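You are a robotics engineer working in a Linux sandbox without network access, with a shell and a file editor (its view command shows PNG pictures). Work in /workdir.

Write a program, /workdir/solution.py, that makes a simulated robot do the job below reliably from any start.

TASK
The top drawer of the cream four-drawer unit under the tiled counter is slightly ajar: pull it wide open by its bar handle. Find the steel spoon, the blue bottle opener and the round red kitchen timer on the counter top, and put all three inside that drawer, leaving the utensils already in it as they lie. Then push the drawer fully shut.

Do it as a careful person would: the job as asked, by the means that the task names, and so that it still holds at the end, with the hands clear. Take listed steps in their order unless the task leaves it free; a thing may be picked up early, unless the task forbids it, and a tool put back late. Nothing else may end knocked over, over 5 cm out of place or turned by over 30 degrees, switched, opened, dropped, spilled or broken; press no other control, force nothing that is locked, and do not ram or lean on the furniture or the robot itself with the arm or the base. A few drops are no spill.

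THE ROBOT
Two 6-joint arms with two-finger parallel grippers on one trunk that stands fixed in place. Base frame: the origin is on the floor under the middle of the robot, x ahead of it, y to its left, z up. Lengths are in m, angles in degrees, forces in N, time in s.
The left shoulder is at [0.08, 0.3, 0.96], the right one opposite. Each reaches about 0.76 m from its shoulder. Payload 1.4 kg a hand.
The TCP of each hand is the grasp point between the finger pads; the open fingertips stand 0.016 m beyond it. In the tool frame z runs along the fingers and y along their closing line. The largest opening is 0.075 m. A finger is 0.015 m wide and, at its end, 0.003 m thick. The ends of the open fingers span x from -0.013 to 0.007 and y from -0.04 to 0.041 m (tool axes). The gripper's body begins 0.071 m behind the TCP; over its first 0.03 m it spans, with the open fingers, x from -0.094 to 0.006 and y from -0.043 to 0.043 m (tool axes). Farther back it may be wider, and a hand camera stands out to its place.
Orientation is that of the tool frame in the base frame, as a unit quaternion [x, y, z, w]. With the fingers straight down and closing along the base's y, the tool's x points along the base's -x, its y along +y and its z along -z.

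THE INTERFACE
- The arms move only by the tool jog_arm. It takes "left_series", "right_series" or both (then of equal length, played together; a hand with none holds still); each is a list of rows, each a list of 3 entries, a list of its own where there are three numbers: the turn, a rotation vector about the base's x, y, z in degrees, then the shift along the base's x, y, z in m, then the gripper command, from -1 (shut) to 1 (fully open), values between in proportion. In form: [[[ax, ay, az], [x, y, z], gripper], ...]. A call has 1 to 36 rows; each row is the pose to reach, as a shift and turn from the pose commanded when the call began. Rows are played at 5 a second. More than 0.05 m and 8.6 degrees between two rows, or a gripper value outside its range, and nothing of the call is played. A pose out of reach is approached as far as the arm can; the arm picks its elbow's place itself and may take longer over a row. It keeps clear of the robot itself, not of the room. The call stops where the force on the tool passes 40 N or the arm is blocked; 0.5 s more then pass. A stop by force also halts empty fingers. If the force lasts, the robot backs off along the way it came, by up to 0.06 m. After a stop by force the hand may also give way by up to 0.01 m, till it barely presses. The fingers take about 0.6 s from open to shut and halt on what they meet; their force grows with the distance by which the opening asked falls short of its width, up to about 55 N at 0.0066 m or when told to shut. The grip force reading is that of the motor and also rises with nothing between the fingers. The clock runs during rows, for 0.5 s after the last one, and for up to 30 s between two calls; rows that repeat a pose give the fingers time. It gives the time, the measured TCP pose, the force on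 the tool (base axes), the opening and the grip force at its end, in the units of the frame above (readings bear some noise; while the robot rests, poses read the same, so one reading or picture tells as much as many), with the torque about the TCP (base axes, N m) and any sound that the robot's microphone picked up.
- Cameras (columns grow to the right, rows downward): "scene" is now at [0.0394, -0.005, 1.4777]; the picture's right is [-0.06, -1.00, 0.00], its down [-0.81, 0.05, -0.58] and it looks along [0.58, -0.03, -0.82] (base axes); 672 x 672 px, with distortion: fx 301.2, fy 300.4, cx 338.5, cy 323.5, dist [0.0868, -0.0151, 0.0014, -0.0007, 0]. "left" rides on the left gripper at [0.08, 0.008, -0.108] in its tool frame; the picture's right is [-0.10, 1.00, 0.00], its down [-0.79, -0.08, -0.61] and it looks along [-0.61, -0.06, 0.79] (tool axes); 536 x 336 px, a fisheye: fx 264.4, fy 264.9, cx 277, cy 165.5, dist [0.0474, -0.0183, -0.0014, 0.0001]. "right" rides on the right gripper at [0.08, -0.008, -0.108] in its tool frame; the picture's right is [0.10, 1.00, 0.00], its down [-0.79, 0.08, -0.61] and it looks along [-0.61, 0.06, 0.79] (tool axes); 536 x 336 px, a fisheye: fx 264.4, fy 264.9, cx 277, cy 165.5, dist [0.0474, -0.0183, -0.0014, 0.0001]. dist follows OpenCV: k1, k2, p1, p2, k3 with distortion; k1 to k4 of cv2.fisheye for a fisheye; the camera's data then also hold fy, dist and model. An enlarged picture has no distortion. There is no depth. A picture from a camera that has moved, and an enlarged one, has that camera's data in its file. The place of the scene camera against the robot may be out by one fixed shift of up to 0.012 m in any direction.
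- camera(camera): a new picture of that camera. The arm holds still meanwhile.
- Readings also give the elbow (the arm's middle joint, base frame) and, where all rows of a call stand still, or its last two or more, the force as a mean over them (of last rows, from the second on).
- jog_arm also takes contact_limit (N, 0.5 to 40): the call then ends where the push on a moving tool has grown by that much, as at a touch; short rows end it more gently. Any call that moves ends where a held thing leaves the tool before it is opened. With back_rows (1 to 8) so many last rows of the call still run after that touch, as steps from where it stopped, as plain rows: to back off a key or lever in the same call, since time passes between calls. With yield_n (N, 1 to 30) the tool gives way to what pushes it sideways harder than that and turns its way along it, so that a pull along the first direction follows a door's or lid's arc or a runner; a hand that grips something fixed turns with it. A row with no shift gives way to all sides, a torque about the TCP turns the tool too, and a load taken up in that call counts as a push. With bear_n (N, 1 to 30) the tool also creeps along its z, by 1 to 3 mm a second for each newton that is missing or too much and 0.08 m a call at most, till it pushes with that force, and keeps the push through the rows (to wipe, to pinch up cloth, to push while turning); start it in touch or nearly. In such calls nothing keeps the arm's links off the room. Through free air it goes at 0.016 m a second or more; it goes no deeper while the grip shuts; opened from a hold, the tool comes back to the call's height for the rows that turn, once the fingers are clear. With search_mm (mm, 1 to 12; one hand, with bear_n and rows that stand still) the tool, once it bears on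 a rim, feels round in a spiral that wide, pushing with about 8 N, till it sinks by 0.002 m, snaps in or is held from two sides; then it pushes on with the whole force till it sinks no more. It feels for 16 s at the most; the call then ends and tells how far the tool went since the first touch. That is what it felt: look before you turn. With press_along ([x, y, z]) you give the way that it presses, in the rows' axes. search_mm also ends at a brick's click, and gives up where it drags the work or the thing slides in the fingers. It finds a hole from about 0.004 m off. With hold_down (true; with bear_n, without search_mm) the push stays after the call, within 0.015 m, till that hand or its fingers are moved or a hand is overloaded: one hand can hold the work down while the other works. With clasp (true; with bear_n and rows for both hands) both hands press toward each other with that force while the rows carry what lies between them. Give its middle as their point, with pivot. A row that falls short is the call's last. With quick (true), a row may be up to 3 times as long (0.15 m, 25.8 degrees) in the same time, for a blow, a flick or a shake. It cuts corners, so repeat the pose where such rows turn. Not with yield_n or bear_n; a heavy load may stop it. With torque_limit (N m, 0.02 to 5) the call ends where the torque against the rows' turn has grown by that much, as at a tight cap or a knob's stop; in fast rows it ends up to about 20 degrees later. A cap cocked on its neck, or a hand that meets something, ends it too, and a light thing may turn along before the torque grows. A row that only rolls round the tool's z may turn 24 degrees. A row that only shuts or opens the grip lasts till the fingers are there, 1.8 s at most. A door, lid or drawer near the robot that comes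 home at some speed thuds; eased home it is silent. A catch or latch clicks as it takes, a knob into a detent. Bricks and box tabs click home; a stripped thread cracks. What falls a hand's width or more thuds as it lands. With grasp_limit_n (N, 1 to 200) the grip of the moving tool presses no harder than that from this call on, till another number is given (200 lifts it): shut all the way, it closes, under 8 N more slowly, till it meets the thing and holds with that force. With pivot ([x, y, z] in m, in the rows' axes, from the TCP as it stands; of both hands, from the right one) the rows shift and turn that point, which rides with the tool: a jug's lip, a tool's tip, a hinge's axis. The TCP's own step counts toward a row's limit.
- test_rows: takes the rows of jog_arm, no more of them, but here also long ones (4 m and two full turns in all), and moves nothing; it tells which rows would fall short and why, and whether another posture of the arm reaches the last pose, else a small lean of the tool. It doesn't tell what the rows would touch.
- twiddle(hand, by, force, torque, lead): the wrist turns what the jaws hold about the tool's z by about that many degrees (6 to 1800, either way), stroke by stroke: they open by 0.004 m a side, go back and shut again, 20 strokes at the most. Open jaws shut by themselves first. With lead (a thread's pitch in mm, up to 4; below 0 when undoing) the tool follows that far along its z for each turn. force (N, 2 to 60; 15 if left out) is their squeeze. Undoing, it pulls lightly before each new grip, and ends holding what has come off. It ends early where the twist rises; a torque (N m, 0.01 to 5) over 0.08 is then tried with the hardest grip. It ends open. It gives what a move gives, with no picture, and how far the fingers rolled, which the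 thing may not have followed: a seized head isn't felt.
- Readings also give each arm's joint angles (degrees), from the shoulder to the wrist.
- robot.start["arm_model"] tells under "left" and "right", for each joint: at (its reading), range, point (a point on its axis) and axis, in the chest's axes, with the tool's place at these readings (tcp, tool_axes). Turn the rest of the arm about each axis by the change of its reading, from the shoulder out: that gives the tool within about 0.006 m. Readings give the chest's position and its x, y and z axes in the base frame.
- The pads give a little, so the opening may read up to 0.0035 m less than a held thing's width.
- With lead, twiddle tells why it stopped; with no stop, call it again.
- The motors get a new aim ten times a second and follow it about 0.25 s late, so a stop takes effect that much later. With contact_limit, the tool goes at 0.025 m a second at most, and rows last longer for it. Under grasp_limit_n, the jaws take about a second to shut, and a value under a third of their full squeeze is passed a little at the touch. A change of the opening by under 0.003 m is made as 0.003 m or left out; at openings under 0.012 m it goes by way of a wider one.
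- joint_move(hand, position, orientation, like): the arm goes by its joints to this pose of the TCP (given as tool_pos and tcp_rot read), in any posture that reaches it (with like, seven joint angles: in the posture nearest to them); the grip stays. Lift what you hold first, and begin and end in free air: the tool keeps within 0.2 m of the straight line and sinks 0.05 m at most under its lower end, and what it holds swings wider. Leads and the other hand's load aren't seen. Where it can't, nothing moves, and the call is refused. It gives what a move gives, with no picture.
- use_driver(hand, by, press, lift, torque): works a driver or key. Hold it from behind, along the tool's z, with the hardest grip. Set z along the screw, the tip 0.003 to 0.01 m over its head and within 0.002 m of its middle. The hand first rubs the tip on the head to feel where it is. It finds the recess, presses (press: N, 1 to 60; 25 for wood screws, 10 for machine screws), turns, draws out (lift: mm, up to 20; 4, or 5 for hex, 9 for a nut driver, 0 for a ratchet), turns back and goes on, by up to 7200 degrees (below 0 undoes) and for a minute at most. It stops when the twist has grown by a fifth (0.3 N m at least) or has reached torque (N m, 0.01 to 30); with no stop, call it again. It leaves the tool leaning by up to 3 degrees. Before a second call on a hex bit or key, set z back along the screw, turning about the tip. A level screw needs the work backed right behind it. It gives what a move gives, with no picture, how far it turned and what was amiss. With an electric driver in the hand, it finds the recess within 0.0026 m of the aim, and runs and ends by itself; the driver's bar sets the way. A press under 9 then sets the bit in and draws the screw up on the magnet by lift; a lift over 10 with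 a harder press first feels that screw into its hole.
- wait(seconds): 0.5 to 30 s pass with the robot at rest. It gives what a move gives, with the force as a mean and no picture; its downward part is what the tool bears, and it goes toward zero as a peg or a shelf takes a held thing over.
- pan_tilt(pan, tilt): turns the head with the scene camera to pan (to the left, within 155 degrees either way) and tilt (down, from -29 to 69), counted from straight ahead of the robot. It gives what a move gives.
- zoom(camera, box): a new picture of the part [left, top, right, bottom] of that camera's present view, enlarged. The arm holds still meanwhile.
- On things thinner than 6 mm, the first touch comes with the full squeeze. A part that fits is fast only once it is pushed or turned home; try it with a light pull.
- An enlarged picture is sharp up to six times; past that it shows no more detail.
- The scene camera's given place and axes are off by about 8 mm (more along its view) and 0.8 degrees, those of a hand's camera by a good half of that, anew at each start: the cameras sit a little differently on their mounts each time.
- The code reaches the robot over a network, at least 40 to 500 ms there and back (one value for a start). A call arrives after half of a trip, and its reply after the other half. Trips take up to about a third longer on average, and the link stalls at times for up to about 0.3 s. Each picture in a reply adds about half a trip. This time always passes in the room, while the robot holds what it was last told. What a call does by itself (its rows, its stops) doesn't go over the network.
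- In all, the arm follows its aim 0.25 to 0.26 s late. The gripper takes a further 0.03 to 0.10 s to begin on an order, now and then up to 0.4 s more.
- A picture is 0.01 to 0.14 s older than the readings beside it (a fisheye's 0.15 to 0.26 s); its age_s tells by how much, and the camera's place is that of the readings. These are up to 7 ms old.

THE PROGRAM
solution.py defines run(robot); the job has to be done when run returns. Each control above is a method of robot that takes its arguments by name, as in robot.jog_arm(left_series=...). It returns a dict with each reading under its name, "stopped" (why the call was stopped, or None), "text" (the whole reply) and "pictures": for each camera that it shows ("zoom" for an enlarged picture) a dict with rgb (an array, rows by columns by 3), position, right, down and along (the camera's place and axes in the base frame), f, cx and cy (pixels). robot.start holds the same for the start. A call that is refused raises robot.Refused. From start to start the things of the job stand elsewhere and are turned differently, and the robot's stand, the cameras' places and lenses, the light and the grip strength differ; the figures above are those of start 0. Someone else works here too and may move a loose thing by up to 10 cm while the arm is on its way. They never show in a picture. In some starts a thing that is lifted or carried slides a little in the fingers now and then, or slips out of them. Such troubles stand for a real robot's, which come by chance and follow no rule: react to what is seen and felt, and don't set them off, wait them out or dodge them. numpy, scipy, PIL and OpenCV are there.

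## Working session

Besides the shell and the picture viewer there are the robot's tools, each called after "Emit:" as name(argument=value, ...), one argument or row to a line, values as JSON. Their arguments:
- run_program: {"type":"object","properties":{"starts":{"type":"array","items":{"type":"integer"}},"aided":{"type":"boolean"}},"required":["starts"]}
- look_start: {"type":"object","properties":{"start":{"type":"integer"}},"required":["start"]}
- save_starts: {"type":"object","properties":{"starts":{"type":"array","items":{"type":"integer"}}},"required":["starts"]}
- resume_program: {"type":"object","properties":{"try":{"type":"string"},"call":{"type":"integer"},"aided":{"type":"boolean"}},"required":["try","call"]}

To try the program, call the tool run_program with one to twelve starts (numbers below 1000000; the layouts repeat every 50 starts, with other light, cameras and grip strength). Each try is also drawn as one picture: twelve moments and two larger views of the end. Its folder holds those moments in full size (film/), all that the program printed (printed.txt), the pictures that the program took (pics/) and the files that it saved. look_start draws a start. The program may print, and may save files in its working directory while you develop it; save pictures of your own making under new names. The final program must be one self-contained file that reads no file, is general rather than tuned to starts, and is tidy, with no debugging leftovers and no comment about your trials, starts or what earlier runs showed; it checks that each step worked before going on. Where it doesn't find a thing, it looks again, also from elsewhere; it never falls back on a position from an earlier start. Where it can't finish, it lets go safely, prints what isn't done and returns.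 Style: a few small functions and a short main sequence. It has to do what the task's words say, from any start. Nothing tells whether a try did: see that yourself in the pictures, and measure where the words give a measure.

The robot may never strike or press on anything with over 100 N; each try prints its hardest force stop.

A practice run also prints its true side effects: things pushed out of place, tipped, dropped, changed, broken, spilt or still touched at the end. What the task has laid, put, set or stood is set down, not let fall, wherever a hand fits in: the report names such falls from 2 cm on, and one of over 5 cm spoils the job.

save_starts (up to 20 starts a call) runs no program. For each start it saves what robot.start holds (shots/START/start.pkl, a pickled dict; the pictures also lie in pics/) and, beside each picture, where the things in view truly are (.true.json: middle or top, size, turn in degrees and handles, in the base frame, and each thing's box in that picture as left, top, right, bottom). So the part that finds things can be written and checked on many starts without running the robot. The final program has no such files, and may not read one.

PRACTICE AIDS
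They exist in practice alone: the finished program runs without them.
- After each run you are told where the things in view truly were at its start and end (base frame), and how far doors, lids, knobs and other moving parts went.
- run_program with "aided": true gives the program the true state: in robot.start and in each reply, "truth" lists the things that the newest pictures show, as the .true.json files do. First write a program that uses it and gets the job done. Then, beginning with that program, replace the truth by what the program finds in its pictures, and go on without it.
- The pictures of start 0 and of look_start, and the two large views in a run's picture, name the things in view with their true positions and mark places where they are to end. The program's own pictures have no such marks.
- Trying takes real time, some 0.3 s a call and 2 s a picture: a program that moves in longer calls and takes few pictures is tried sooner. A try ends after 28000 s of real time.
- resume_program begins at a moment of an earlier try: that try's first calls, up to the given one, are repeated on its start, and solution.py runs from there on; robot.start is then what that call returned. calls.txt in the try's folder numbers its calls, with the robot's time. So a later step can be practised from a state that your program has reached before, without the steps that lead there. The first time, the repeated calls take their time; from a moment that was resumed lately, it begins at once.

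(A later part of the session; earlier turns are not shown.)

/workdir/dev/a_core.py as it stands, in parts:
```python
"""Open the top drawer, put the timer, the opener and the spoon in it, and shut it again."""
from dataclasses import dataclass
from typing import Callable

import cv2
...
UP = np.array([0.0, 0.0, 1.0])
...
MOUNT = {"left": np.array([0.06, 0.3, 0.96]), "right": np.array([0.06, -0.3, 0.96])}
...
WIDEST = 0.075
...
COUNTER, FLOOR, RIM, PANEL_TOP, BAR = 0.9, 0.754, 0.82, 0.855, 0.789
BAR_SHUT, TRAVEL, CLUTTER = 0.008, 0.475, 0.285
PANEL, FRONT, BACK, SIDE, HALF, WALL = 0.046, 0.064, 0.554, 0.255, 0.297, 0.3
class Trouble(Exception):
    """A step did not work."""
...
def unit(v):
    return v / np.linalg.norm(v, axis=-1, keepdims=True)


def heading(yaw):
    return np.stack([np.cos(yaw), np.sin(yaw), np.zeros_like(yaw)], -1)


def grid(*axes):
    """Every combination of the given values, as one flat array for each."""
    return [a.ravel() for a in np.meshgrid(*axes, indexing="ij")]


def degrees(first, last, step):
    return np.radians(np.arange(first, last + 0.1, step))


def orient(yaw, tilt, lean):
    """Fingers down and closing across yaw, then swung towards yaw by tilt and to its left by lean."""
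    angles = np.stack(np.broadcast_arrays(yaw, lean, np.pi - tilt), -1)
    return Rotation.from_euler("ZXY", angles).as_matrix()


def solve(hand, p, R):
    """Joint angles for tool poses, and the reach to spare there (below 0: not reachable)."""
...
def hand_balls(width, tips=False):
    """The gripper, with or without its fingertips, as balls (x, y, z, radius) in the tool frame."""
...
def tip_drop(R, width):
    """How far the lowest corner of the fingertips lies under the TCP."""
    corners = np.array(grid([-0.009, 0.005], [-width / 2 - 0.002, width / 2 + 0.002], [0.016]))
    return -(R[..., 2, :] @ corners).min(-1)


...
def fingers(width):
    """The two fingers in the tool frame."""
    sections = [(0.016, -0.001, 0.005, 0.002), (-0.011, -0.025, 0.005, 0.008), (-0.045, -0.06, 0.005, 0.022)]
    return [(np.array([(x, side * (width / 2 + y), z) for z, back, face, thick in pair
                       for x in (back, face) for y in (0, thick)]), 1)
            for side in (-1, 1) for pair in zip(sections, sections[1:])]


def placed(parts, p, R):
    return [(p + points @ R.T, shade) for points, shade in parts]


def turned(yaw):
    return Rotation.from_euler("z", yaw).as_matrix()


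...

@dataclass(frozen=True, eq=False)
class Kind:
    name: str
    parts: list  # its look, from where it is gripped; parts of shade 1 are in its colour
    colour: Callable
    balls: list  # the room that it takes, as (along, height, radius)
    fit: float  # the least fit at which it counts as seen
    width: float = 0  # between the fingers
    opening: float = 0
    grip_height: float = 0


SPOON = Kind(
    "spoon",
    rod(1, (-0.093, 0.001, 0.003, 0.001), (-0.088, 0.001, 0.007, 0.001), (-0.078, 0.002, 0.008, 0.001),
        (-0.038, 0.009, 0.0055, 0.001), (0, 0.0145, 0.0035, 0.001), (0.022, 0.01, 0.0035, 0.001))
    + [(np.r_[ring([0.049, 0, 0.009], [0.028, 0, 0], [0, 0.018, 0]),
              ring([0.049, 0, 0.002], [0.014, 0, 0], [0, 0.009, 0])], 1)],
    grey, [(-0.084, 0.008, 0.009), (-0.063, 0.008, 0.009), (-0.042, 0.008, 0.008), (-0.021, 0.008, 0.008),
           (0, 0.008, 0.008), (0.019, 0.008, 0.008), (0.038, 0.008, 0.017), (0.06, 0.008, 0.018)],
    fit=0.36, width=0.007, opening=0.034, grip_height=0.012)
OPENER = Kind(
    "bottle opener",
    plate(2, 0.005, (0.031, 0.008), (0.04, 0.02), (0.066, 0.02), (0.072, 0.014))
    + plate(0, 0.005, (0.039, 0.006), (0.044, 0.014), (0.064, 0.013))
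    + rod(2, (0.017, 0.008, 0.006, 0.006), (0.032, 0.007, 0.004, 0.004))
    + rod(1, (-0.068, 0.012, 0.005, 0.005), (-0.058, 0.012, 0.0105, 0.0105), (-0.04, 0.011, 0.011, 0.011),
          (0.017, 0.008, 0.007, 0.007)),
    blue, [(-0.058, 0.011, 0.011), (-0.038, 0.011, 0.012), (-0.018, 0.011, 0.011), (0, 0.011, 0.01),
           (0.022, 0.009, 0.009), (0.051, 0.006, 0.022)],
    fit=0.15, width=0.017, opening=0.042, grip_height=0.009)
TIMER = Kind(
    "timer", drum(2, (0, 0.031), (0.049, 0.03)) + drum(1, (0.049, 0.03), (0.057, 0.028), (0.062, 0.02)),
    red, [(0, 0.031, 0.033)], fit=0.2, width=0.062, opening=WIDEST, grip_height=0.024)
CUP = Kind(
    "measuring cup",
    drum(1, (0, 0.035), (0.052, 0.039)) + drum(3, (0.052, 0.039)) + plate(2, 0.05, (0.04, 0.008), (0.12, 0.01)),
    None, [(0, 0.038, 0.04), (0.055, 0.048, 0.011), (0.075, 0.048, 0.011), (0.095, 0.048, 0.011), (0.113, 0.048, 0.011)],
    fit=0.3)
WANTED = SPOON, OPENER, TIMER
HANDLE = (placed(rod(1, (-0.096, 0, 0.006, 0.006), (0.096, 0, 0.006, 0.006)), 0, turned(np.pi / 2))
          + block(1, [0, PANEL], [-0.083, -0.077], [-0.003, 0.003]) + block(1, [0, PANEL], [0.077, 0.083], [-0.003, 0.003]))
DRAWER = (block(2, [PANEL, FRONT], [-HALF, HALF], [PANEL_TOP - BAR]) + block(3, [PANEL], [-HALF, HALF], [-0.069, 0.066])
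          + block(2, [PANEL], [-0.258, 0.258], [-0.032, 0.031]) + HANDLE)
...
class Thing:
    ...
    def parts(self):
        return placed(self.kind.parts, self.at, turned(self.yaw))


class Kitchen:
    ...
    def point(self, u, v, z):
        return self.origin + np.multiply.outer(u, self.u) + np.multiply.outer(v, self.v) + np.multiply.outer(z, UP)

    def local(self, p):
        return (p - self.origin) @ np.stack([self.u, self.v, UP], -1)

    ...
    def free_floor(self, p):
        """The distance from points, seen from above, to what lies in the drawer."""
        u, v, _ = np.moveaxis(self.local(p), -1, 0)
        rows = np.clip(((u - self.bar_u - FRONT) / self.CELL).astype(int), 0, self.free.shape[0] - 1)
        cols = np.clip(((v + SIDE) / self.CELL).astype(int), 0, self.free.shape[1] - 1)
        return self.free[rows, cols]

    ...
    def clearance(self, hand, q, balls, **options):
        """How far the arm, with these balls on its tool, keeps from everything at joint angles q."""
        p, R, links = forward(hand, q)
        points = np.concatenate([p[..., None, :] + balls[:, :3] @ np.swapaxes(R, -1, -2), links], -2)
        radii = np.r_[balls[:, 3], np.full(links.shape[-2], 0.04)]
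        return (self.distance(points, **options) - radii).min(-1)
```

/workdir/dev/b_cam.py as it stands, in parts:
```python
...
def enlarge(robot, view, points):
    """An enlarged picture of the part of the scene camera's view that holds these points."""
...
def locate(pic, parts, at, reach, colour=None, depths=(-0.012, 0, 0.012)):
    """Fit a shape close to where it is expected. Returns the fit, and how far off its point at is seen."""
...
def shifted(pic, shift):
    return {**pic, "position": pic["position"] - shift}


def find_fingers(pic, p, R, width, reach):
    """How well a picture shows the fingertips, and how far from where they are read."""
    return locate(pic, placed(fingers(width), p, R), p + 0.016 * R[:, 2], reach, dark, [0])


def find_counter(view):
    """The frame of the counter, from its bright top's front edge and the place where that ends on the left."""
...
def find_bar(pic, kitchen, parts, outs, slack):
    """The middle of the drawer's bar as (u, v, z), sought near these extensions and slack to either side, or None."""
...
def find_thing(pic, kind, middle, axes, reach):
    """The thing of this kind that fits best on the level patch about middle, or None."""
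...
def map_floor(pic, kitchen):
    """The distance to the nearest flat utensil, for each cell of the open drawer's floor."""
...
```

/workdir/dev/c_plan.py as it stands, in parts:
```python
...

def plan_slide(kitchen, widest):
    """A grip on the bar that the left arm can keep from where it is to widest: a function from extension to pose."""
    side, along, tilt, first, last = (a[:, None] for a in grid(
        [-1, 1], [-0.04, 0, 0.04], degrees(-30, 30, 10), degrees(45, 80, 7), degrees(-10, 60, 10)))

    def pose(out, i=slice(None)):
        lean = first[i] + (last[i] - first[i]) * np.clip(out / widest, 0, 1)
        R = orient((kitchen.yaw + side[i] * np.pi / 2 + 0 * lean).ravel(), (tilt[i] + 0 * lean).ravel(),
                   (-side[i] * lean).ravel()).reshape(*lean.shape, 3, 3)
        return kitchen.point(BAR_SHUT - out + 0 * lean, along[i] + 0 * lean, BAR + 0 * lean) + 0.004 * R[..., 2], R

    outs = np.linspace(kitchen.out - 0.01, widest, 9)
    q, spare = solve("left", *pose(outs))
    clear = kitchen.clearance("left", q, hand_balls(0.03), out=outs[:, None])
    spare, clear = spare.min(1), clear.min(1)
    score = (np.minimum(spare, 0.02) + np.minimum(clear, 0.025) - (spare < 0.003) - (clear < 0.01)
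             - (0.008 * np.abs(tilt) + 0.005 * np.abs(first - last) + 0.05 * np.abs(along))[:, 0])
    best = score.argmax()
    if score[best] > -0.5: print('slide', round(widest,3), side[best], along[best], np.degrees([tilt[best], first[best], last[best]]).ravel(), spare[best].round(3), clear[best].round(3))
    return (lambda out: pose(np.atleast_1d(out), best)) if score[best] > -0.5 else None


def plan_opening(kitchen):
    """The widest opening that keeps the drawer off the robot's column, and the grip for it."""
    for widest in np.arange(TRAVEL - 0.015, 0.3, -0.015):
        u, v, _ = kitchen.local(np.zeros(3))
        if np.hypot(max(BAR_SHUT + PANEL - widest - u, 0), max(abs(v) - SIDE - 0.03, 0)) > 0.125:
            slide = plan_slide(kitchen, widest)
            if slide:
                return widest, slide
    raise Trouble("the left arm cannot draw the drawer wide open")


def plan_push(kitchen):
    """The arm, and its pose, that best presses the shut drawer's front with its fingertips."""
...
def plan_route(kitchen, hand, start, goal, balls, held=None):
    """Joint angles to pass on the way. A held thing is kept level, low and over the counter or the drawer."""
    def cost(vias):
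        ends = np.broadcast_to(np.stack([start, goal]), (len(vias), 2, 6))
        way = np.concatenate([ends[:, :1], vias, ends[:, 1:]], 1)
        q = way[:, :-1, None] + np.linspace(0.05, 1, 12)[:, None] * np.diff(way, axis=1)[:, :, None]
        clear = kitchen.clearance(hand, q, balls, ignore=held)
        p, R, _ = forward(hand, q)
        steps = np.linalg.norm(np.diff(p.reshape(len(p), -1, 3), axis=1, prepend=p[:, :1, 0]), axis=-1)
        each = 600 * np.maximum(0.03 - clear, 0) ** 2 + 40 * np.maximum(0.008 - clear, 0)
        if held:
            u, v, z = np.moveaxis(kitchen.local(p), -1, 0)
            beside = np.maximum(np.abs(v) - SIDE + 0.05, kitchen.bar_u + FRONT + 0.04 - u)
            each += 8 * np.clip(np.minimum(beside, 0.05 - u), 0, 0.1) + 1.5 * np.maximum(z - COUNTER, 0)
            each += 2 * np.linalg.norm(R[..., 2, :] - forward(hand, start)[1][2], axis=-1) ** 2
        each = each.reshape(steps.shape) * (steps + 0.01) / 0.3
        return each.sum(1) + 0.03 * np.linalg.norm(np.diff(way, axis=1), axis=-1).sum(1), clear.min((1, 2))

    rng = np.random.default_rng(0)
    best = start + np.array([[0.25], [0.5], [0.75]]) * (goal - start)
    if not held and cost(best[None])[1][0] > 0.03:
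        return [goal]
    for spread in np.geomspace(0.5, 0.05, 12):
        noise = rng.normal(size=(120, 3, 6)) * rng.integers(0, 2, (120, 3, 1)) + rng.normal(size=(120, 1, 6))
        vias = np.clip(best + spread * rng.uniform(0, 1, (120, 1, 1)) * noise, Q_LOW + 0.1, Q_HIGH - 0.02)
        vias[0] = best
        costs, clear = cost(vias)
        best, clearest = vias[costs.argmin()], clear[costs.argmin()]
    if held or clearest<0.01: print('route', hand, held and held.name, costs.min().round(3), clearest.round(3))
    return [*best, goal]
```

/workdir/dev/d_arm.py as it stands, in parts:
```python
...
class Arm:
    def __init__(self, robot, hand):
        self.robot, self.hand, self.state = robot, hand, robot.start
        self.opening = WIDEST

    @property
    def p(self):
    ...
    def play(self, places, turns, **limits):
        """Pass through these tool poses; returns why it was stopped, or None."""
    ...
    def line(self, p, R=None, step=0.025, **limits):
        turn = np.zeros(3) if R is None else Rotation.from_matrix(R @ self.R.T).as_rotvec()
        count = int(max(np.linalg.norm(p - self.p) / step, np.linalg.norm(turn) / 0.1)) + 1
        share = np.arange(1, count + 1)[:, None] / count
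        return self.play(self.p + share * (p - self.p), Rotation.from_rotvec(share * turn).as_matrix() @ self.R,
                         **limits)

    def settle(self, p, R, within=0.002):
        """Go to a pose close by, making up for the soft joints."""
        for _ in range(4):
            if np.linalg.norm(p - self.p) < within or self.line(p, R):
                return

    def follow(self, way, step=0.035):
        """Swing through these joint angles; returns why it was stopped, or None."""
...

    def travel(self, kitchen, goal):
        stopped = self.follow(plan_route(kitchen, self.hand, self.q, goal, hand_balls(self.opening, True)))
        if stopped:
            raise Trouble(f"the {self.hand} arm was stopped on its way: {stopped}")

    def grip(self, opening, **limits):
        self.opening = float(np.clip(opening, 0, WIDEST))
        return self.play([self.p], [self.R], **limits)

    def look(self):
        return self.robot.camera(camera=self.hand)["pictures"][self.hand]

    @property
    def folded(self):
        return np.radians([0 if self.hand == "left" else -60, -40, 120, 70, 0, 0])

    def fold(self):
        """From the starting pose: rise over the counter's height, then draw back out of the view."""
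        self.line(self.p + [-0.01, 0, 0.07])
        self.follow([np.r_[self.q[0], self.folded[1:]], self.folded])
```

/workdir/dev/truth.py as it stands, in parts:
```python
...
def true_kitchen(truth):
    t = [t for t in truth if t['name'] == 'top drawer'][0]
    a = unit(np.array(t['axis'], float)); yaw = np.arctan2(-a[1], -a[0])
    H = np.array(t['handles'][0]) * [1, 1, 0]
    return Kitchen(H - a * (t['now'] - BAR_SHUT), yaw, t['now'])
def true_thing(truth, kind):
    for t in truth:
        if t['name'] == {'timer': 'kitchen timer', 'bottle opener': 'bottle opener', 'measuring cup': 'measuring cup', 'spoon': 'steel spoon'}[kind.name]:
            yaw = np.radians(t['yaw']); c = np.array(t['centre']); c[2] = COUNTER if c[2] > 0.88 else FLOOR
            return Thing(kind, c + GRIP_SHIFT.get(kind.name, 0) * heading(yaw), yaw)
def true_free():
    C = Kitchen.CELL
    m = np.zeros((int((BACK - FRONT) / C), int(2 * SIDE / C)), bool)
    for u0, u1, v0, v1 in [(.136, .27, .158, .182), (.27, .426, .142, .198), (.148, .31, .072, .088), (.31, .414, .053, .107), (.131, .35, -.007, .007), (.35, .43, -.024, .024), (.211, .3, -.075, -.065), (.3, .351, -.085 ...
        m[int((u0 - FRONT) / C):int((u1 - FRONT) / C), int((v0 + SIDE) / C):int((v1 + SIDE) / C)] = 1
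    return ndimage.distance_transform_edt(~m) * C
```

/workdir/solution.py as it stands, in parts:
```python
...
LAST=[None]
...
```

```bash
cd /workdir; python - <<'EOF'
s=open('dev/old/c_plan.py').read()
a=s.index('@dataclass\nclass Grasp'); b=s.index('def plan_slide')
new='''@dataclass
class Grasp:
    yaw: float
    tilt: float
    lean: float
    offset: np.ndarray  # from the thing's place to the TCP
    clear: float
    score: float

    @property
    def R(self):
        return orient(self.yaw, self.tilt, self.lean)


@dataclass
class Move:
    thing: Thing
    grasp: Grasp
    goal: Thing
    p: np.ndarray  # the tool's pose that sets the thing on its goal
    R: np.ndarray
    score: float


def hover_gaps(kind):
    """How far short of a grip the hand stops to look."""
    return (0.085, 0.06) if kind is TIMER else (0.065, 0.04)


def plan_grasps(kitchen, thing):
    """The ways for the right hand to grip a thing where it lies, best first."""
    kind = thing.kind
    if kind is TIMER:
        yaw, tilt, lean, height = grid(degrees(-180, 170, 10), degrees(0, 64, 4), degrees(-6, 6, 6),
                                       [kind.grip_height, 0.033, 0.042])
        R = orient(yaw, tilt, lean)
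        offset = height[:, None] * UP
        cost = 0.4 * (height - kind.grip_height) + 0.03 * np.abs(lean)
    else:
        yaw, tilt, lean, slide = grid(thing.yaw + np.r_[degrees(-12, 12, 6), degrees(168, 192, 6)],
                                      degrees(-25, 55, 5), degrees(-35, 35, 5), [-0.018, -0.008, 0.004])
        R = orient(yaw, tilt, lean)
        sink = (kind.grip_height - tip_drop(R, kind.opening)) / R[:, 2, 2]
        offset = (slide[:, None] * heading(thing.yaw) + kind.grip_height * UP
                  - (sink[:, None] * R[..., 2]) + 0.003 * R[..., 0])
        cost = 0.04 * lean ** 2 + 0.04 * np.abs(np.sin(yaw - thing.yaw)) + 0.3 * np.abs(slide + 0.008)
    q, spare = solve("right", thing.at + offset - np.reshape([0, *hover_gaps(kind)], (-1, 1, 1)) * R[..., 2], R)
    spare = spare.min(0)
    ok = np.flatnonzero(spare > 0.002)
    clear = kitchen.clearance("right", q[:, ok], hand_balls(kind.opening), ignore=kind).min(0)
    score = np.minimum(clear, 0.015) + np.minimum(spare[ok], 0.015) - cost[ok] - 0.012 * (tilt[ok] - 0.15) ** 2
    return [Grasp(yaw[i], tilt[i], lean[i], offset[i], c, s)
            for s, c, i in sorted(zip(score, clear, ok), reverse=True) if c > 0.003]


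def floor_room(kitchen, kind, at, yaw):
    """The room that a thing would have about it at each of these places in the drawer."""
    room = np.ones(len(at))
    for along, _, radius in kind.balls:
        part = at + along * heading(yaw)
        u, v, _ = kitchen.local(part).T
        gaps = [kitchen.free_floor(part), u - kitchen.bar_u - FRONT, SIDE - np.abs(v), -u]
        for other in kitchen.things.values():
            if other.kind is not kind and other.at[2] < COUNTER:
                allowed = 0.006 * (other.kind in WANTED)
                gaps += [np.linalg.norm((part - ball[:3])[:, :2], axis=1) - ball[3] + allowed for ball in other.balls()]
        room = np.minimum(room, np.min(gaps, 0) - radius)
    return room


def plan_goals(kitchen, thing, grasp):
    """Moves to well-spread places on the drawer's free floor for a thing held with this grasp, best first."""
    kind = thing.kind
    flip = np.pi * (np.cos(grasp.yaw - thing.yaw) < 0)
    depth, v, yaw = grid(np.arange(FRONT + 0.02, -kitchen.bar_u, 0.008), np.arange(0.02 - SIDE, SIDE, 0.008),
                         kitchen.yaw + degrees(0, 350, 10))
    at = kitchen.point(kitchen.bar_u + depth, v, FLOOR)
    room = floor_room(kitchen, kind, at, yaw)
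    tilts, leans = (degrees(-5, 5, 5), [0.0]) if kind is TIMER else (degrees(-10, 10, 10), degrees(-24, 24, 12))
    i, tilt, lean = grid(np.flatnonzero(room > 0.005), tilts, leans)
    R = orient(yaw[i] + flip, grasp.tilt + tilt, grasp.lean + lean)
    p = at[i] + R @ (grasp.R.T @ (grasp.offset - kind.grip_height * UP)) + kind.grip_height * UP
    p[:, 2] = np.maximum(p[:, 2], FLOOR + tip_drop(R, kind.width))
    q, spare = solve("right", np.stack([p, p + 0.09 * UP]), R)
    spare = spare.min(0)
    score = (np.minimum(room[i], 0.022) + 0.5 * np.minimum(spare, 0.012)
             - 0.03 * np.abs(tilt) - 0.008 * np.abs(lean) - 0.02 * (grasp.lean + lean) ** 2)
    ok = np.flatnonzero(spare > 0.002)
    ok = ok[np.argsort(-score[ok])[:15000]]
    clear = kitchen.clearance("right", q[:, ok], hand_balls(min(kind.width + 0.014, WIDEST)), ignore=kind).min(0)
    score[ok] += 1.5 * np.minimum(clear, 0.018)
    ok = ok[clear > 0.003]
    ok = ok[np.argsort(-score[ok])]
    cells = np.stack([depth / 0.02, v / 0.03, (yaw % np.pi) / 0.3 * (kind is not TIMER)], -1)[i[ok]].round()
    return [Move(thing, grasp, Thing(kind, at[i[n]], yaw[i[n]]), p[n], R[n], score[n] + grasp.score)
            for n in ok[np.sort(np.unique(cells, axis=0, return_index=True)[1])]]


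def list_moves(kitchen, thing):
    """The best moves for a thing, from several grasps that differ."""
    tried, moves = [], []
    for grasp in plan_grasps(kitchen, thing):
        key = np.array([np.cos(grasp.yaw - thing.yaw) * (thing.kind is not TIMER), grasp.tilt, grasp.lean])
        if len(tried) < 8 and len(moves) < 300 and all(np.abs(key - other).max() > 0.15 for other in tried):
            tried.append(key)
            moves += plan_goals(kitchen, thing, grasp)[:80]
    return sorted(moves, key=lambda move: -move.score)[:150]


def plan_move(kitchen, things):
    """The move to make next, chosen so that the other things find room too; None if there is none."""
    options = [moves for moves in (list_moves(kitchen, thing) for thing in things) if moves]
    if not options:
        return None
    picks = np.ix_(*(range(len(moves)) for moves in options))
    balls = [np.array([move.goal.balls() for move in moves]) for moves in options]
    total = sum(np.array([move.score for move in moves])[pick] for moves, pick in zip(options, picks))
    for i, j in combinations(range(len(options)), 2):
        a, b = balls[i][:, None, :, None], balls[j][None, :, None, :]
        gap = (np.linalg.norm(a[..., :2] - b[..., :2], axis=-1) - a[..., 3] - b[..., 3]).min((2, 3))
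        total = total + (np.minimum(gap, 0.018) + 3 * np.minimum(gap, 0))[picks[i], picks[j]]
    chosen = [moves[n] for moves, n in zip(options, np.unravel_index(total.argmax(), total.shape))]
    note('packing', chosen)  # dbg
    return max(chosen, key=lambda move: min(move.grasp.clear, 0.01) - 0.002 * WANTED.index(move.thing.kind))


def plan_show(kitchen, eye, target):
    """Joint angles at which the right hand shows its fingertips to the scene camera near target, or None."""
    across = [-0.12, -0.06, 0, 0.06]
    u, v, z, yaw, tilt, lean = grid(across, across, [0, 0.04, 0.08], degrees(-120, 120, 20), degrees(-30, 45, 15),
                                    degrees(-30, 30, 15))
    p, R = kitchen.point(u, v, z) - kitchen.origin + target, orient(yaw, tilt, lean)
    sight = (unit(p - eye)[:, None] @ R)[:, 0]
    q, spare = solve("right", p, R)
    ok = np.flatnonzero((spare > 0.015) & (sight[:, 0] < -0.75) & (sight[:, 2] > -0.2) & (sight[:, 2] < 0.55))
    ok = ok[kitchen.clearance("right", q[ok], hand_balls(0.04, tips=True)) > 0.04]
    cost = (np.linalg.norm(p - target, axis=1) + 0.05 * np.abs(sight[:, 1])
            + 0.03 * (np.abs(lean) + np.abs(q[:, 4])) + 0.01 * np.abs(q[:, 5]))
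    return q[ok[cost[ok].argmin()]] if len(ok) else None


'''
s=s[:a]+new+s[b:]
s=s.replace("    if score[best] > -0.5: print('slide', round(widest,3), side[best], along[best], np.degrees([tilt[best], first[best], last[best]]).ravel(), spare[best].round(3), clear[best].round(3))\n","")
s=s.replace("max(abs(v) - SIDE - 0.03, 0)","max(abs(v) - HALF, 0)")
s=s.replace("        best = score.argmax()\n\n        plans","        best = score.argmax()\n        plans")
s=s.replace("    if held or clearest<0.01: print('route', hand, held and held.name, costs.min().round(3), clearest.round(3))\n","    note('route', hand, held, clearest)  # dbg\n")
s=s.replace("        best, clearest = vias[costs.argmin()], clear[costs.argmin()]\n","        best = vias[costs.argmin()]\n        clearest = clear[costs.argmin()]  # dbg\n")
s=s.replace("np.maximum(0.03 - clear, 0)","np.maximum(0.035 - clear, 0)").replace("[1][0] > 0.03:","[1][0] > 0.035:")
s+="\n"
open('dev/c_plan.py','w').write(s)
s=open('dev/a_core.py').read()
s=s.replace("from dataclasses import dataclass\n","from dataclasses import dataclass\nfrom itertools import combinations\n")
open('dev/a_core.py','w').write(s)
EOF
cat > dev/off1.py <<'EOF'
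import json,sys,time
for f in ('a_core','c_plan','truth'): exec(open(f'dev/{f}.py').read())
def note(*a): pass
def load(s):
    T={}
    for c in ['scene','left','right']:
        for t in json.load(open(f'shots/{s}/pics/000_{c}.true.json'))['things']: T[t['name']]=t
    return list(T.values())
def setup(s):
    T=load(s); k=true_kitchen(T); k.out,_=plan_opening(k); k.out-=0.01; k.free=true_free()
    for kind in WANTED:
        th=true_thing(T,kind)
        if th: k.things[kind]=th
    k.things[CUP]=Thing(CUP,k.point(k.bar_u+0.238,-0.16,FLOOR),k.yaw)
    return k
if __name__=='__main__':
  for s in (map(int,sys.argv[1:]) if len(sys.argv)>1 else range(38)):
    k=setup(s); t0=time.time(); out=f'{s:2d} {k.out:.2f}'
    while True:
        todo=[t for t in k.things.values() if t.at[2]>0.85]
        m=plan_move(k,todo)
        if not m: out+=' | NONE '+' '.join(t.kind.name+str(len(plan_grasps(k,t))) for t in todo) if todo else ''; break
        g=m.grasp; l=k.local(m.goal.at); room=floor_room(k,m.goal.kind,m.goal.at[None],np.array([m.goal.yaw]))[0]
        cl=k.clearance('right',solve('right',m.p,m.R)[0],hand_balls(min(m.thing.kind.width+.014,WIDEST)),ignore=m.thing.kind)
        out+=' | %s t%.0f l%.0f c%.0f > %.2f %.2f y%.0f r%.0f c%.0f'%(m.thing.kind.name[:2],np.degrees(g.tilt),np.degrees(g.lean),g.clear*1e3,l[0]-k.bar_u,l[1],np.degrees(m.goal.yaw-k.yaw)%360,room*1e3,cl*1e3)
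        k.things[m.thing.kind]=m.goal
    print(out,round(time.time()-t0),flush=True)
EOF
(python dev/off1.py $(seq 0 18) > /tmp/o1 2>&1 &  python dev/off1.py $(seq 19 37) > /tmp/o2 2>&1; wait); cat /tmp/o1 /tmp/o2
```

```text
 0 0.45 | sp t20 l0 c21 > 0.16 -0.20 y340 r8 c10 | bo t45 l-15 c14 > 0.16 -0.08 y250 r11 c18 | ti t20 l0 c29 > 0.36 -0.21 y280 r7 c16 12
 1 0.45 | sp t35 l0 c18 > 0.39 -0.16 y280 r15 c5 | bo t30 l5 c19 > 0.12 -0.17 y110 r18 c14 | ti t48 l0 c19 > 0.15 -0.07 y280 r21 c14 10
 2 0.37 | sp t50 l10 c13 > 0.23 -0.03 y180 r10 c5 | bo t55 l20 c10 > 0.11 -0.03 y100 r12 c18 | ti t64 l0 c24 > 0.14 -0.18 y90 r27 c8 10
 3 0.45 | sp t35 l-15 c17 > 0.40 -0.15 y90 r15 c6 | bo t30 l20 c17 > 0.12 -0.17 y110 r18 c22 | ti t48 l0 c19 > 0.15 -0.07 y100 r21 c14 12
 4 0.45 | sp t20 l5 c20 > 0.33 -0.20 y200 r13 c4 | bo t40 l15 c16 > 0.12 -0.08 y280 r22 c16 | ti t36 l0 c28 > 0.15 -0.20 y90 r19 c11 12
 5 0.45 | sp t30 l-15 c18 > 0.40 -0.16 y280 r15 c6 | bo t45 l10 c15 > 0.12 -0.08 y290 r23 c16 | ti t40 l0 c27 > 0.15 -0.20 y90 r19 c11 12
 6 0.45 | sp t30 l10 c19 > 0.11 -0.07 y100 r16 c17 | bo t40 l-10 c16 > 0.16 -0.16 y90 r23 c15 | ti t24 l0 c29 > 0.34 -0.21 y90 r7 c14 14
 7 0.45 | sp t10 l10 c20 > 0.11 -0.15 y270 r26 c18 | bo t25 l0 c20 > 0.16 -0.10 y270 r21 c20 8
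 8 0.45 | sp t10 l-10 c20 > 0.16 -0.15 y260 r31 c19 | bo t10 l20 c19 > 0.11 -0.10 y80 r22 c19 | ti t16 l0 c29 > 0.36 -0.21 y280 r7 c15 15
 9 0.45 | bo t45 l-15 c14 > 0.12 -0.07 y290 r21 c18 | ti t32 l0 c28 > 0.15 -0.20 y250 r24 c10 3
10 0.45 | sp t40 l10 c16 > 0.11 -0.16 y270 r14 c4 | bo t40 l-15 c16 > 0.16 -0.17 y290 r14 c10 | NONE timer0 8
11 0.45 | sp t10 l0 c21 > 0.16 -0.11 y90 r22 c19 | bo t10 l15 c15 > 0.11 -0.15 y270 r22 c15 | ti t28 l0 c29 > 0.34 -0.21 y270 r7 c14 12
12 0.45 | sp t20 l0 c21 > 0.35 -0.20 y20 r14 c5 | bo t30 l10 c19 > 0.12 -0.08 y280 r22 c18 | ti t36 l0 c28 > 0.15 -0.20 y90 r19 c11 10
13 0.45 | sp t20 l0 c21 > 0.16 -0.11 y80 r24 c16 | bo t20 l15 c19 > 0.11 -0.10 y90 r22 c14 | ti t24 l0 c29 > 0.34 -0.21 y270 r7 c14 12
14 0.45 | sp t30 l0 c19 > 0.10 -0.07 y270 r18 c13 | bo t20 l25 c17 > 0.15 -0.16 y80 r24 c18 | ti t48 l0 c27 > 0.15 -0.05 y280 r11 c10 12
15 0.45 | sp t30 l-15 c18 > 0.16 -0.17 y280 r7 c15 | bo t20 l20 c18 > 0.12 -0.16 y100 r21 c17 | ti t60 l0 c8 > 0.39 -0.11 y40 r14 c5 10
16 0.45 | sp t10 l5 c21 > 0.16 -0.04 y180 r15 c18 | bo t10 l25 c18 > 0.11 -0.15 y280 r23 c20 | ti t28 l0 c29 > 0.16 -0.10 y170 r21 c18 19
17 0.45 | sp t35 l5 c18 > 0.40 -0.16 y280 r15 c5 | bo t35 l25 c15 > 0.11 -0.17 y280 r12 c16 | ti t48 l0 c27 > 0.15 -0.07 y100 r25 c14 11
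18 0.45 | sp t15 l0 c21 > 0.16 -0.14 y90 r23 c19 | bo t25 l10 c19 > 0.11 -0.11 y270 r22 c9 | ti t24 l0 c29 > 0.34 -0.21 y90 r7 c14 13
19 0.45 | sp t30 l-10 c19 > 0.40 -0.15 y100 r16 c4 | bo t30 l10 c19 > 0.12 -0.17 y110 r18 c18 | ti t44 l0 c27 > 0.15 -0.07 y100 r21 c15 10
20 0.39 | sp t10 l0 c21 > 0.16 -0.04 y180 r15 c19 | ti t28 l0 c29 > 0.16 -0.11 y180 r25 c19 4
21 0.45 | sp t10 l-10 c20 > 0.16 -0.14 y80 r24 c21 | bo t10 l10 c20 > 0.12 -0.11 y90 r22 c11 | ti t36 l0 c28 > 0.36 -0.21 y90 r9 c10 12
22 0.45 | sp t15 l5 c21 > 0.11 -0.12 y90 r26 c18 | bo t20 l-30 c16 > 0.16 -0.12 y270 r21 c20 | ti t20 l0 c29 > 0.36 -0.21 y100 r7 c16 12
23 0.45 | sp t20 l0 c21 > 0.35 -0.20 y20 r14 c5 | bo t25 l10 c19 > 0.12 -0.17 y110 r18 c17 | ti t48 l0 c19 > 0.15 -0.07 y280 r21 c14 10
24 0.45 | sp t35 l5 c18 > 0.40 -0.16 y280 r15 c5 | bo t25 l10 c19 > 0.12 -0.17 y110 r18 c17 | ti t48 l0 c27 > 0.15 -0.07 y100 r21 c14 11
25 0.45 | sp t15 l5 c21 > 0.35 -0.20 y10 r15 c4 | ti t32 l0 c28 > 0.15 -0.20 y70 r24 c10 | bo t40 l-10 c16 > 0.13 -0.09 y250 r16 c11 15
26 0.45 | sp t30 l-10 c19 > 0.39 -0.16 y270 r14 c3 | bo t30 l15 c18 > 0.11 -0.17 y100 r13 c19 | ti t48 l0 c24 > 0.16 -0.08 y280 r19 c7 12
27 0.45 | sp t10 l10 c20 > 0.11 -0.15 y270 r26 c18 | bo t15 l0 c21 > 0.40 -0.11 y270 r12 c17 | ti t20 l0 c29 > 0.16 -0.10 y350 r21 c18 13
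28 0.45 | sp t10 l0 c21 > 0.16 -0.11 y90 r22 c19 | bo t15 l-5 c21 > 0.11 -0.14 y270 r22 c15 | ti t36 l0 c28 > 0.36 -0.21 y90 r9 c10 12
29 0.45 | sp t20 l-5 c20 > 0.11 -0.10 y90 r22 c17 | bo t40 l-10 c16 > 0.16 -0.16 y90 r23 c15 | ti t24 l0 c29 > 0.34 -0.21 y90 r7 c14 14
30 0.45 | sp t35 l0 c18 > 0.16 -0.16 y270 r14 c7 | bo t20 l30 c13 > 0.11 -0.16 y90 r22 c12 | ti t36 l0 c28 > 0.36 -0.21 y90 r9 c10 11
31 0.45 | sp t15 l5 c21 > 0.35 -0.20 y10 r15 c4 | bo t20 l5 c20 > 0.11 -0.17 y270 r11 c15 | ti t48 l0 c27 > 0.15 -0.07 y280 r23 c14 10
32 0.37 | sp t55 l10 c12 > 0.11 -0.05 y280 r20 c16 | bo t50 l10 c13 > 0.12 0.09 y100 r9 c5 | ti t60 l0 c25 > 0.14 -0.18 y90 r27 c8 12
33 0.45 | sp t10 l-15 c20 > 0.16 -0.14 y260 r25 c20 | bo t10 l-10 c20 > 0.40 -0.11 y270 r16 c16 | ti t40 l0 c22 > 0.12 -0.10 y0 r19 c8 11
34 0.45 | sp t10 l-15 c20 > 0.12 -0.15 y270 r30 c18 | bo t10 l-10 c20 > 0.16 -0.11 y90 r23 c18 | ti t28 l0 c29 > 0.34 -0.21 y270 r7 c14 12
35 0.45 | sp t10 l10 c20 > 0.14 -0.10 y60 r24 c19 | bo t10 l-15 c20 > 0.40 -0.12 y270 r16 c16 | ti t40 l0 c27 > 0.15 -0.20 y270 r19 c11 11
36 0.45 | sp t0 l-10 c20 > 0.40 -0.13 y270 r13 c18 | bo t25 l-25 c17 > 0.16 -0.03 y180 r16 c19 | ti t20 l0 c29 > 0.16 -0.11 y180 r25 c18 16
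37 0.37 | sp t55 l0 c12 > 0.11 -0.05 y280 r20 c15 | ti t48 l0 c27 > 0.14 -0.18 y270 r27 c9 | NONE bottle opener0 5
```

```bash
cd /workdir; python - <<'EOF'
s=open('dev/old/d_arm.py').read()
a=s.index('    def travel(')
s=s[:a]+'''    def travel(self, kitchen, goal):
        self.check(self.follow(plan_route(kitchen, self.hand, self.q, goal, hand_balls(self.opening, tips=True))))

    def reach(self, kitchen, p, R):
        self.travel(kitchen, solve(self.hand, p, R)[0])
        self.settle(p, R)

    def rest(self, kitchen):
        self.travel(kitchen, self.folded)

    def fold(self):
        """From the starting pose: rise over the counter's height, then draw back out of the view."""
        self.check(self.line(self.p + [-0.01, 0, 0.07]))
        self.check(self.follow([np.r_[self.q[0], self.folded[1:]], self.folded]))

    def check(self, stopped):
        if stopped:
            raise Trouble(f"the {self.hand} arm was stopped: {stopped}")

    def grip(self, opening):
        self.opening = min(opening, WIDEST)
        self.play([self.p], [self.R])

    def touch_down(self, lowest, force=3):
        """Let the tool creep down until it rests on something."""
        while self.p[2] > lowest:
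            before = self.p[2]
            self.check(self.play([self.p] * 6, [self.R] * 6, bear_n=force, press_along=[0, 0, -1]))
            note('touch', self.p[2] - before, self.force)  # dbg
            if before - self.p[2] < 0.008:
                return

    def look(self):
        """A picture from the hand's camera, whose place is corrected by where it shows the fingers."""
        pic = self.robot.camera(camera=self.hand)["pictures"][self.hand]
        fit, shift = find_fingers(pic, self.p, self.R, self.width, 0.012)
        note('hand', self.hand, fit, shift @ self.R)  # dbg
        return shifted(pic, shift * (fit > 0.1))
'''
s=s.replace('''        self.opening = WIDEST
''','''        self.opening = WIDEST
        self.folded = np.radians([0 if hand == "left" else -60, -40, 120, 70, 0, 0])
''',1)
open('dev/d_arm.py','w').write(s)
EOF
cat > dev/e_job.py <<'EOF'


# ---------------------------------------------------------------- looking

class Eye:
    """The scene camera, and what it has shown of the kitchen."""
    GAZES = (-8, 52), (-28, 48), (8, 58)

    def __init__(self, robot):
        self.robot, self.gaze, self.view, self.kitchen = robot, None, None, None
        self.error = {COUNTER: np.zeros(3), FLOOR: np.zeros(3)}  # against the right arm, at these two levels

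    def gazes(self):
        """Turn the head to one direction after the other, for as long as the caller goes on looking."""
        for gaze in self.GAZES:
            if gaze != self.gaze:
                self.robot.pan_tilt(pan=gaze[0], tilt=gaze[1])
                self.gaze, self.view = gaze, self.robot.camera(camera="scene")["pictures"]["scene"]
            yield

    def picture(self, level, us, vs):
        corners = self.kitchen.point(*grid(us, vs, [level, COUNTER]))
        return shifted(enlarge(self.robot, self.view, corners), self.error[level])

    def calibrate(self, arm, level, target):
        """Compare where the right fingertips are seen and where they are read; False if they are not seen."""
        for _ in self.gazes():
            q = plan_show(self.kitchen, self.view["position"], target)
            if q is None:
                break
            arm.opening = 0.04
            arm.travel(self.kitchen, q)
            arm.play([arm.p] * 2, [arm.R] * 2)
            pic = enlarge(self.robot, self.view, arm.p + np.transpose(grid(*[[-0.05, 0.05]] * 3)))
            fit, shift = find_fingers(pic, arm.p, arm.R, arm.width, 0.045)
            note('calibrate', level, fit, shift)  # dbg
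            arm.rest(self.kitchen)
            if fit > 0.15:
                self.error[level] = shift
                return
        self.error[level] = self.error[COUNTER]

    def find_kitchen(self):
        for _ in self.gazes():
            self.kitchen = find_counter(shifted(self.view, self.error[COUNTER]))
            if self.sees_drawer(COUNTER):
                return self.kitchen
        raise Trouble("the drawer was not found")

    def sees_drawer(self, level):
        kitchen = self.kitchen
        pic = self.picture(level, [-TRAVEL, 0.02], [-0.3, 0.3])
        bar = find_bar(pic, kitchen, DRAWER, np.arange(0.05, TRAVEL, 0.07), 0.05)
        if bar is not None:
            kitchen.origin, kitchen.out = kitchen.point(0, bar[1], 0), BAR_SHUT - bar[0]
        return bar is not None

    def find_drawer(self, level):
        if not any(self.sees_drawer(level) for _ in self.gazes()):
            raise Trouble("the drawer was not found again")

    def in_drawer(self, pic, kind):
        kitchen = self.kitchen
        depth = -kitchen.bar_u - FRONT
        return find_thing(pic, kind, kitchen.point(-depth / 2, 0, FLOOR), (kitchen.u, kitchen.v), (depth / 2, SIDE))

    def map_drawer(self):
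        self.find_drawer(FLOOR)
        pic = self.picture(FLOOR, [self.kitchen.bar_u, 0], [-0.3, 0.3])
        cup = self.in_drawer(pic, CUP)
        if cup:
            self.kitchen.things[CUP] = cup
        self.kitchen.free = map_floor(pic, self.kitchen)

    def find_things(self, kinds):
        """Look for these things on the counter, and in the open drawer. Returns those that are on the counter."""
        kitchen, found = self.kitchen, {}
        for _ in self.gazes():
            for vs in ((-0.66, -0.04), (-0.3, 0.28)):
                missing = [kind for kind in kinds if not found.get(kind)]
                if missing:
                    pic = self.picture(COUNTER, [-0.02, 0.36], vs)
                    middle, reach = kitchen.point(0.17, np.mean(vs), COUNTER), (0.17, np.ptp(vs) / 2)
                    found.update({kind: find_thing(pic, kind, middle, (kitchen.u, kitchen.v), reach) for kind in missing})
            missing = [kind for kind in kinds if not found[kind]]
            if missing and kitchen.free is not None:
                pic = self.picture(FLOOR, [kitchen.bar_u, 0], [-0.3, 0.3])
                found.update({kind: self.in_drawer(pic, kind) for kind in missing})
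            if all(found.values()):
                break
        kitchen.things = {kind: thing for kind, thing in {**kitchen.things, **found}.items() if thing}
        return [thing for thing in found.values() if thing and thing.at[2] > RIM]

    def sees_shut(self):
        for _ in self.gazes():
            bar = find_bar(self.picture(COUNTER, [-0.1, 0.06], [-0.2, 0.2]), self.kitchen, HANDLE, [0.02], 0.008)
            if bar is not None:
                return BAR_SHUT - bar[0] < 0.016
        return False


# ---------------------------------------------------------------- the drawer

def take_bar(arm, kitchen, p, R):
    """Grip the drawer's bar, which is expected at tool pose p, R."""
    across, along = R[:, 1], R[:, 2]
    bar = kitchen.point(kitchen.bar_u, 0, BAR)
    arm.opening = 0.05
    arm.reach(kitchen, p - 0.055 * along, R)
    for deeper in (0.004, 0.018, 0.032):
        fit, shift = locate(arm.look(), placed(HANDLE, bar, turned(kitchen.yaw)), bar, 0.035, pale, [0])
        aim = p + (fit > 0.04) * (shift @ across) * across
        arm.settle(aim - 0.04 * along, R)
        arm.line(aim + deeper * along, R, step=0.008)
        arm.grip(0)
        note('bar grip', fit, shift @ R, arm.width, (arm.p - p) @ R)  # dbg
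        if 0.006 < arm.width < 0.018:
            return
        arm.grip(0.05)
        arm.line(p - 0.055 * along, R)
    raise Trouble("the drawer's bar could not be gripped")


def slide_drawer(arm, kitchen, slide, out):
    """Take the bar, move the drawer to this extension and let go."""
    p, R = slide(kitchen.out)
    take_bar(arm, kitchen, p[0], R[0])
    offset = arm.p - p[0]
    p, R = slide(np.linspace(kitchen.out, out, int(abs(out - kitchen.out) / 0.013) + 2)[1:])
    stopped = arm.play(p + offset, R)
    if not stopped:
        arm.settle(p[-1] + offset, R[-1], within=0.006)
    kitchen.out = out - (arm.p - p[-1] - offset) @ kitchen.u
    note('slid', stopped, out, kitchen.out, arm.width, arm.force)  # dbg
    arm.grip(0.035)
    arm.line(arm.p - 0.045 * arm.R[:, 2])
    arm.rest(kitchen)


def open_drawer(eye, arm):
    """Returns the grip that served for it."""
    kitchen = eye.kitchen
    widest, slide = plan_opening(kitchen)
    for _ in range(3):
        slide_drawer(arm, kitchen, slide, widest)
        eye.find_drawer(COUNTER)
        if kitchen.out > widest - 0.04:
            return slide
    raise Trouble("the drawer did not come wide open")


def shut_drawer(eye, arms, slide):
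    for force in (14, 20, 26):
        eye.find_kitchen() if force == 14 else None
        kitchen = eye.kitchen
        if kitchen.out > 0.09:
            slide_drawer(arms["left"], kitchen, slide, 0.05)
            kitchen = eye.find_kitchen()
        hand, p, R = plan_push(kitchen)
        arm = arms[hand]
        arm.opening = 0
        arm.reach(kitchen, p - (kitchen.out + 0.035) * kitchen.u, R)
        f0 = arm.force  # dbg
        for _ in range(14):
            before = arm.p
            stopped = arm.line(arm.p + 0.012 * kitchen.u, R, step=0.0041)
            note('push', hand, stopped, (arm.p - p) @ kitchen.u, (arm.force - f0) @ kitchen.u)  # dbg
            if stopped or (arm.p - before) @ kitchen.u < 0.003:
                break
        arm.line(p - 0.07 * kitchen.u, R)
        kitchen.out = 0.02
        arm.rest(kitchen)
        if eye.sees_shut():
            return
    raise Trouble("the drawer did not go fully shut")


# ---------------------------------------------------------------- the things

def pick(arm, kitchen, move, trust):
    """Grip a thing and lift it a little. Returns how much higher than planned the tool was read at the grip."""
    thing, R = move.thing, move.grasp.R
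    kind, along, shift = thing.kind, R[:, 2], np.zeros(3)
    p, middle = thing.at + move.grasp.offset, thing.at + kind.grip_height * UP
    arm.opening = kind.opening
    arm.travel(kitchen, solve(arm.hand, p - hover_gaps(kind)[0] * along, R)[0])
    for gap, reach in zip(hover_gaps(kind), (0.03, 0.012)):
        arm.settle(p + shift - gap * along, R)
        pic = arm.look()
        fit, change = locate(pic, placed(thing.parts(), shift, np.eye(3)), middle + shift, reach, kind.colour,
                             (-0.008, 0, 0.008))
        note('hover', kind, fit, change @ R, pic, placed(thing.parts(), shift + change, np.eye(3)))  # dbg
        if fit < kind.fit * trust:
            raise Trouble(f"the {kind.name} is no longer where it was seen")
        shift += change
    if kind is TIMER:
        arm.check(arm.line(p + shift, R, step=0.006, contact_limit=20))
        arm.settle(p + shift, R)
    else:
        arm.check(arm.line(p + shift + 0.012 * UP, R, step=0.01))
        arm.touch_down(p[2] - 0.02)
        arm.grip(kind.width + 0.014)
        arm.touch_down(p[2] - 0.02)
    arm.grip(0)
    higher = arm.p[2] - p[2]
    note('grip', kind, arm.width, (arm.p - p - shift) @ R, higher)  # dbg
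    if not 0.4 * kind.width < arm.width < kind.width + 0.02:
        raise Trouble(f"the grip missed the {kind.name}")
    arm.check(arm.line(arm.p + 0.025 * UP - 0.015 * along, step=0.012))
    return higher


def put(arm, kitchen, move, higher):
    """Carry the held thing to its goal and set it down there."""
    thing, grasp = move.thing, move.grasp
    held = thing.balls() - [*(thing.at + grasp.offset), 0]
    balls = np.r_[hand_balls(thing.kind.width), np.c_[held[:, :3] @ grasp.R, held[:, 3]]]
    p = move.p + higher * UP
    arm.check(arm.follow(plan_route(kitchen, arm.hand, arm.q, solve(arm.hand, p + 0.07 * UP, move.R)[0], balls, thing.kind),
                         step=0.025))
    arm.settle(p + 0.06 * UP, move.R)
    arm.settle(p + 0.025 * UP, move.R)
    arm.touch_down(p[2] - 0.03)
    note('put', thing.kind, arm.width, kitchen.local(arm.p) - kitchen.local(p), move.goal)  # dbg
    if arm.width < 0.4 * thing.kind.width:
        raise Trouble(f"the {thing.kind.name} has slipped out")
    kitchen.things[thing.kind] = move.goal


def let_go(arm, kitchen):
    """Open the fingers a little, draw them up off the thing and take the arm out of the view."""
    across = arm.R[:, 1]
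    arm.grip(max(arm.width + 0.014, arm.opening))
    arm.line(arm.p + 0.025 * unit(UP - across[2] * across), step=0.012)
    arm.line(arm.p + 0.06 * UP)
    arm.rest(kitchen)


def stow_things(eye, arm):
    kitchen, left_over = eye.kitchen, list(WANTED)
    trust = dict.fromkeys(WANTED, 0.6)
    for _ in range(10):
        things = eye.find_things(left_over)
        if not things:
            return
        move = plan_move(kitchen, things)
        if not move:
            return
        kind = move.thing.kind
        try:
            put(arm, kitchen, move, pick(arm, kitchen, move, trust[kind]))
            left_over.remove(kind)
        except Trouble as trouble:
            print(f"Once more: {trouble}.")
            trust[kind] *= 0.6
        let_go(arm, kitchen)
        note('check', eye, kind)  # dbg


def run(robot):
    eye, arms = Eye(robot), {hand: Arm(robot, hand) for hand in MOUNT}
    try:
        for arm in arms.values():
            arm.fold()
        kitchen = eye.find_kitchen()
        eye.find_things(WANTED)
        eye.calibrate(arms["right"], COUNTER, kitchen.point(0.06, -0.35, COUNTER + 0.08))
        kitchen = eye.find_kitchen()
        eye.find_things(WANTED)
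        slide = open_drawer(eye, arms["left"])
        eye.calibrate(arms["right"], FLOOR, kitchen.point(kitchen.bar_u + 0.16, -0.14, 0.88))
        eye.map_drawer()
        stow_things(eye, arms["right"])
        shut_drawer(eye, arms, slide)
    except (Trouble, robot.Refused) as trouble:
        print(f"Not done: {trouble}.")
EOF
cat > dev/z_dbg.py <<'EOF'

import pickle,time
LOG=[]; LAST=[None]; CUR={}
class Spy:
    def __init__(s,robot): s._r=robot; s.start=robot.start; s.Refused=robot.Refused
    def __getattr__(s,n):
        f=getattr(s._r,n)
        def g(**kw):
            r=f(**kw); CUR['n']=CUR.get('n',0)+1
            if r.get('truth'): LAST[0]=r['truth']
            if n in('zoom','camera'):
                for c,p in r['pictures'].items(): LOG.append(dict(tag=c,pic=p,truth=LAST[0],n=CUR['n']))
            return r
        return g
OUT=[]
def fmt(a):
    if isinstance(a,Kind): return a.name[:5]
    if isinstance(a,np.ndarray): return str((a*(1e3 if np.abs(a).max()<1.0 else 1)).round().astype(int).tolist()).replace(' ','')
    if isinstance(a,(float,np.floating)): return f'{a:.3f}'
    if isinstance(a,Thing): return f'({fmt(a.at)} y{np.degrees(a.yaw)%360:.0f})'
    return str(a)[:70]
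def say(*a): OUT.append(f"{CUR.get('n',0)} "+' '.join(fmt(x) for x in a))
def seen(kind,fit,thing,pic):
    LOG[-1].setdefault('draw',[]).append((pic,thing.parts(),fit)); say('seen',kind,fit,thing)
def note(tag,*a):
    if tag=='hover': LOG[-1].setdefault('draw',[]).append((a[3],a[4],a[1])); LOG[-1]['kind']=a[0].name; a=a[:3]
    if tag=='packing': a=[f"{m.thing.kind.name[:5]} t{np.degrees(m.grasp.tilt):.0f} l{np.degrees(m.grasp.lean):.0f} c{m.grasp.clear*1e3:.0f} {fmt(m.goal)}" for m in a[0]]
    if tag=='route' and not a[1] and a[2]>0.02: return
    if tag=='check':
        eye,kind=a; k=eye.kitchen; g=k.things.get(kind)
        if g is None or g.at[2]>RIM: return
        t=find_thing(eye.picture(FLOOR,[k.bar_u,0],[-0.3,0.3]),kind,g.at,(k.u,k.v),(0.05,0.05))
        a=(kind,(k.local(g.at)-[k.bar_u,0,0])[:2],t and (k.local(t.at)-k.local(g.at))[:2],t and round((np.degrees(t.yaw-g.yaw)+180)%360-180))
    say(tag,*a)
_run=run
def run(robot):
    try: _run(Spy(robot))
    finally:
        pickle.dump(LOG,open('log.pkl','wb')); open('notes.txt','w').write('\n'.join(OUT)+'\n')
EOF
cat > build.sh <<'EOF'
#!/bin/bash
cd /workdir
if [ "$1" = final ]; then cat dev/a_core.py dev/b_cam.py dev/c_plan.py dev/d_arm.py dev/e_job.py | grep -v '# dbg$' > solution.py
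else cat dev/a_core.py dev/b_cam.py dev/c_plan.py dev/d_arm.py dev/e_job.py dev/z_dbg.py > solution.py; fi
python -c "import ast;ast.parse(open('solution.py').read())"; wc -l solution.py
EOF
chmod +x build.sh; ./build.sh
```

```text
1103 solution.py
```

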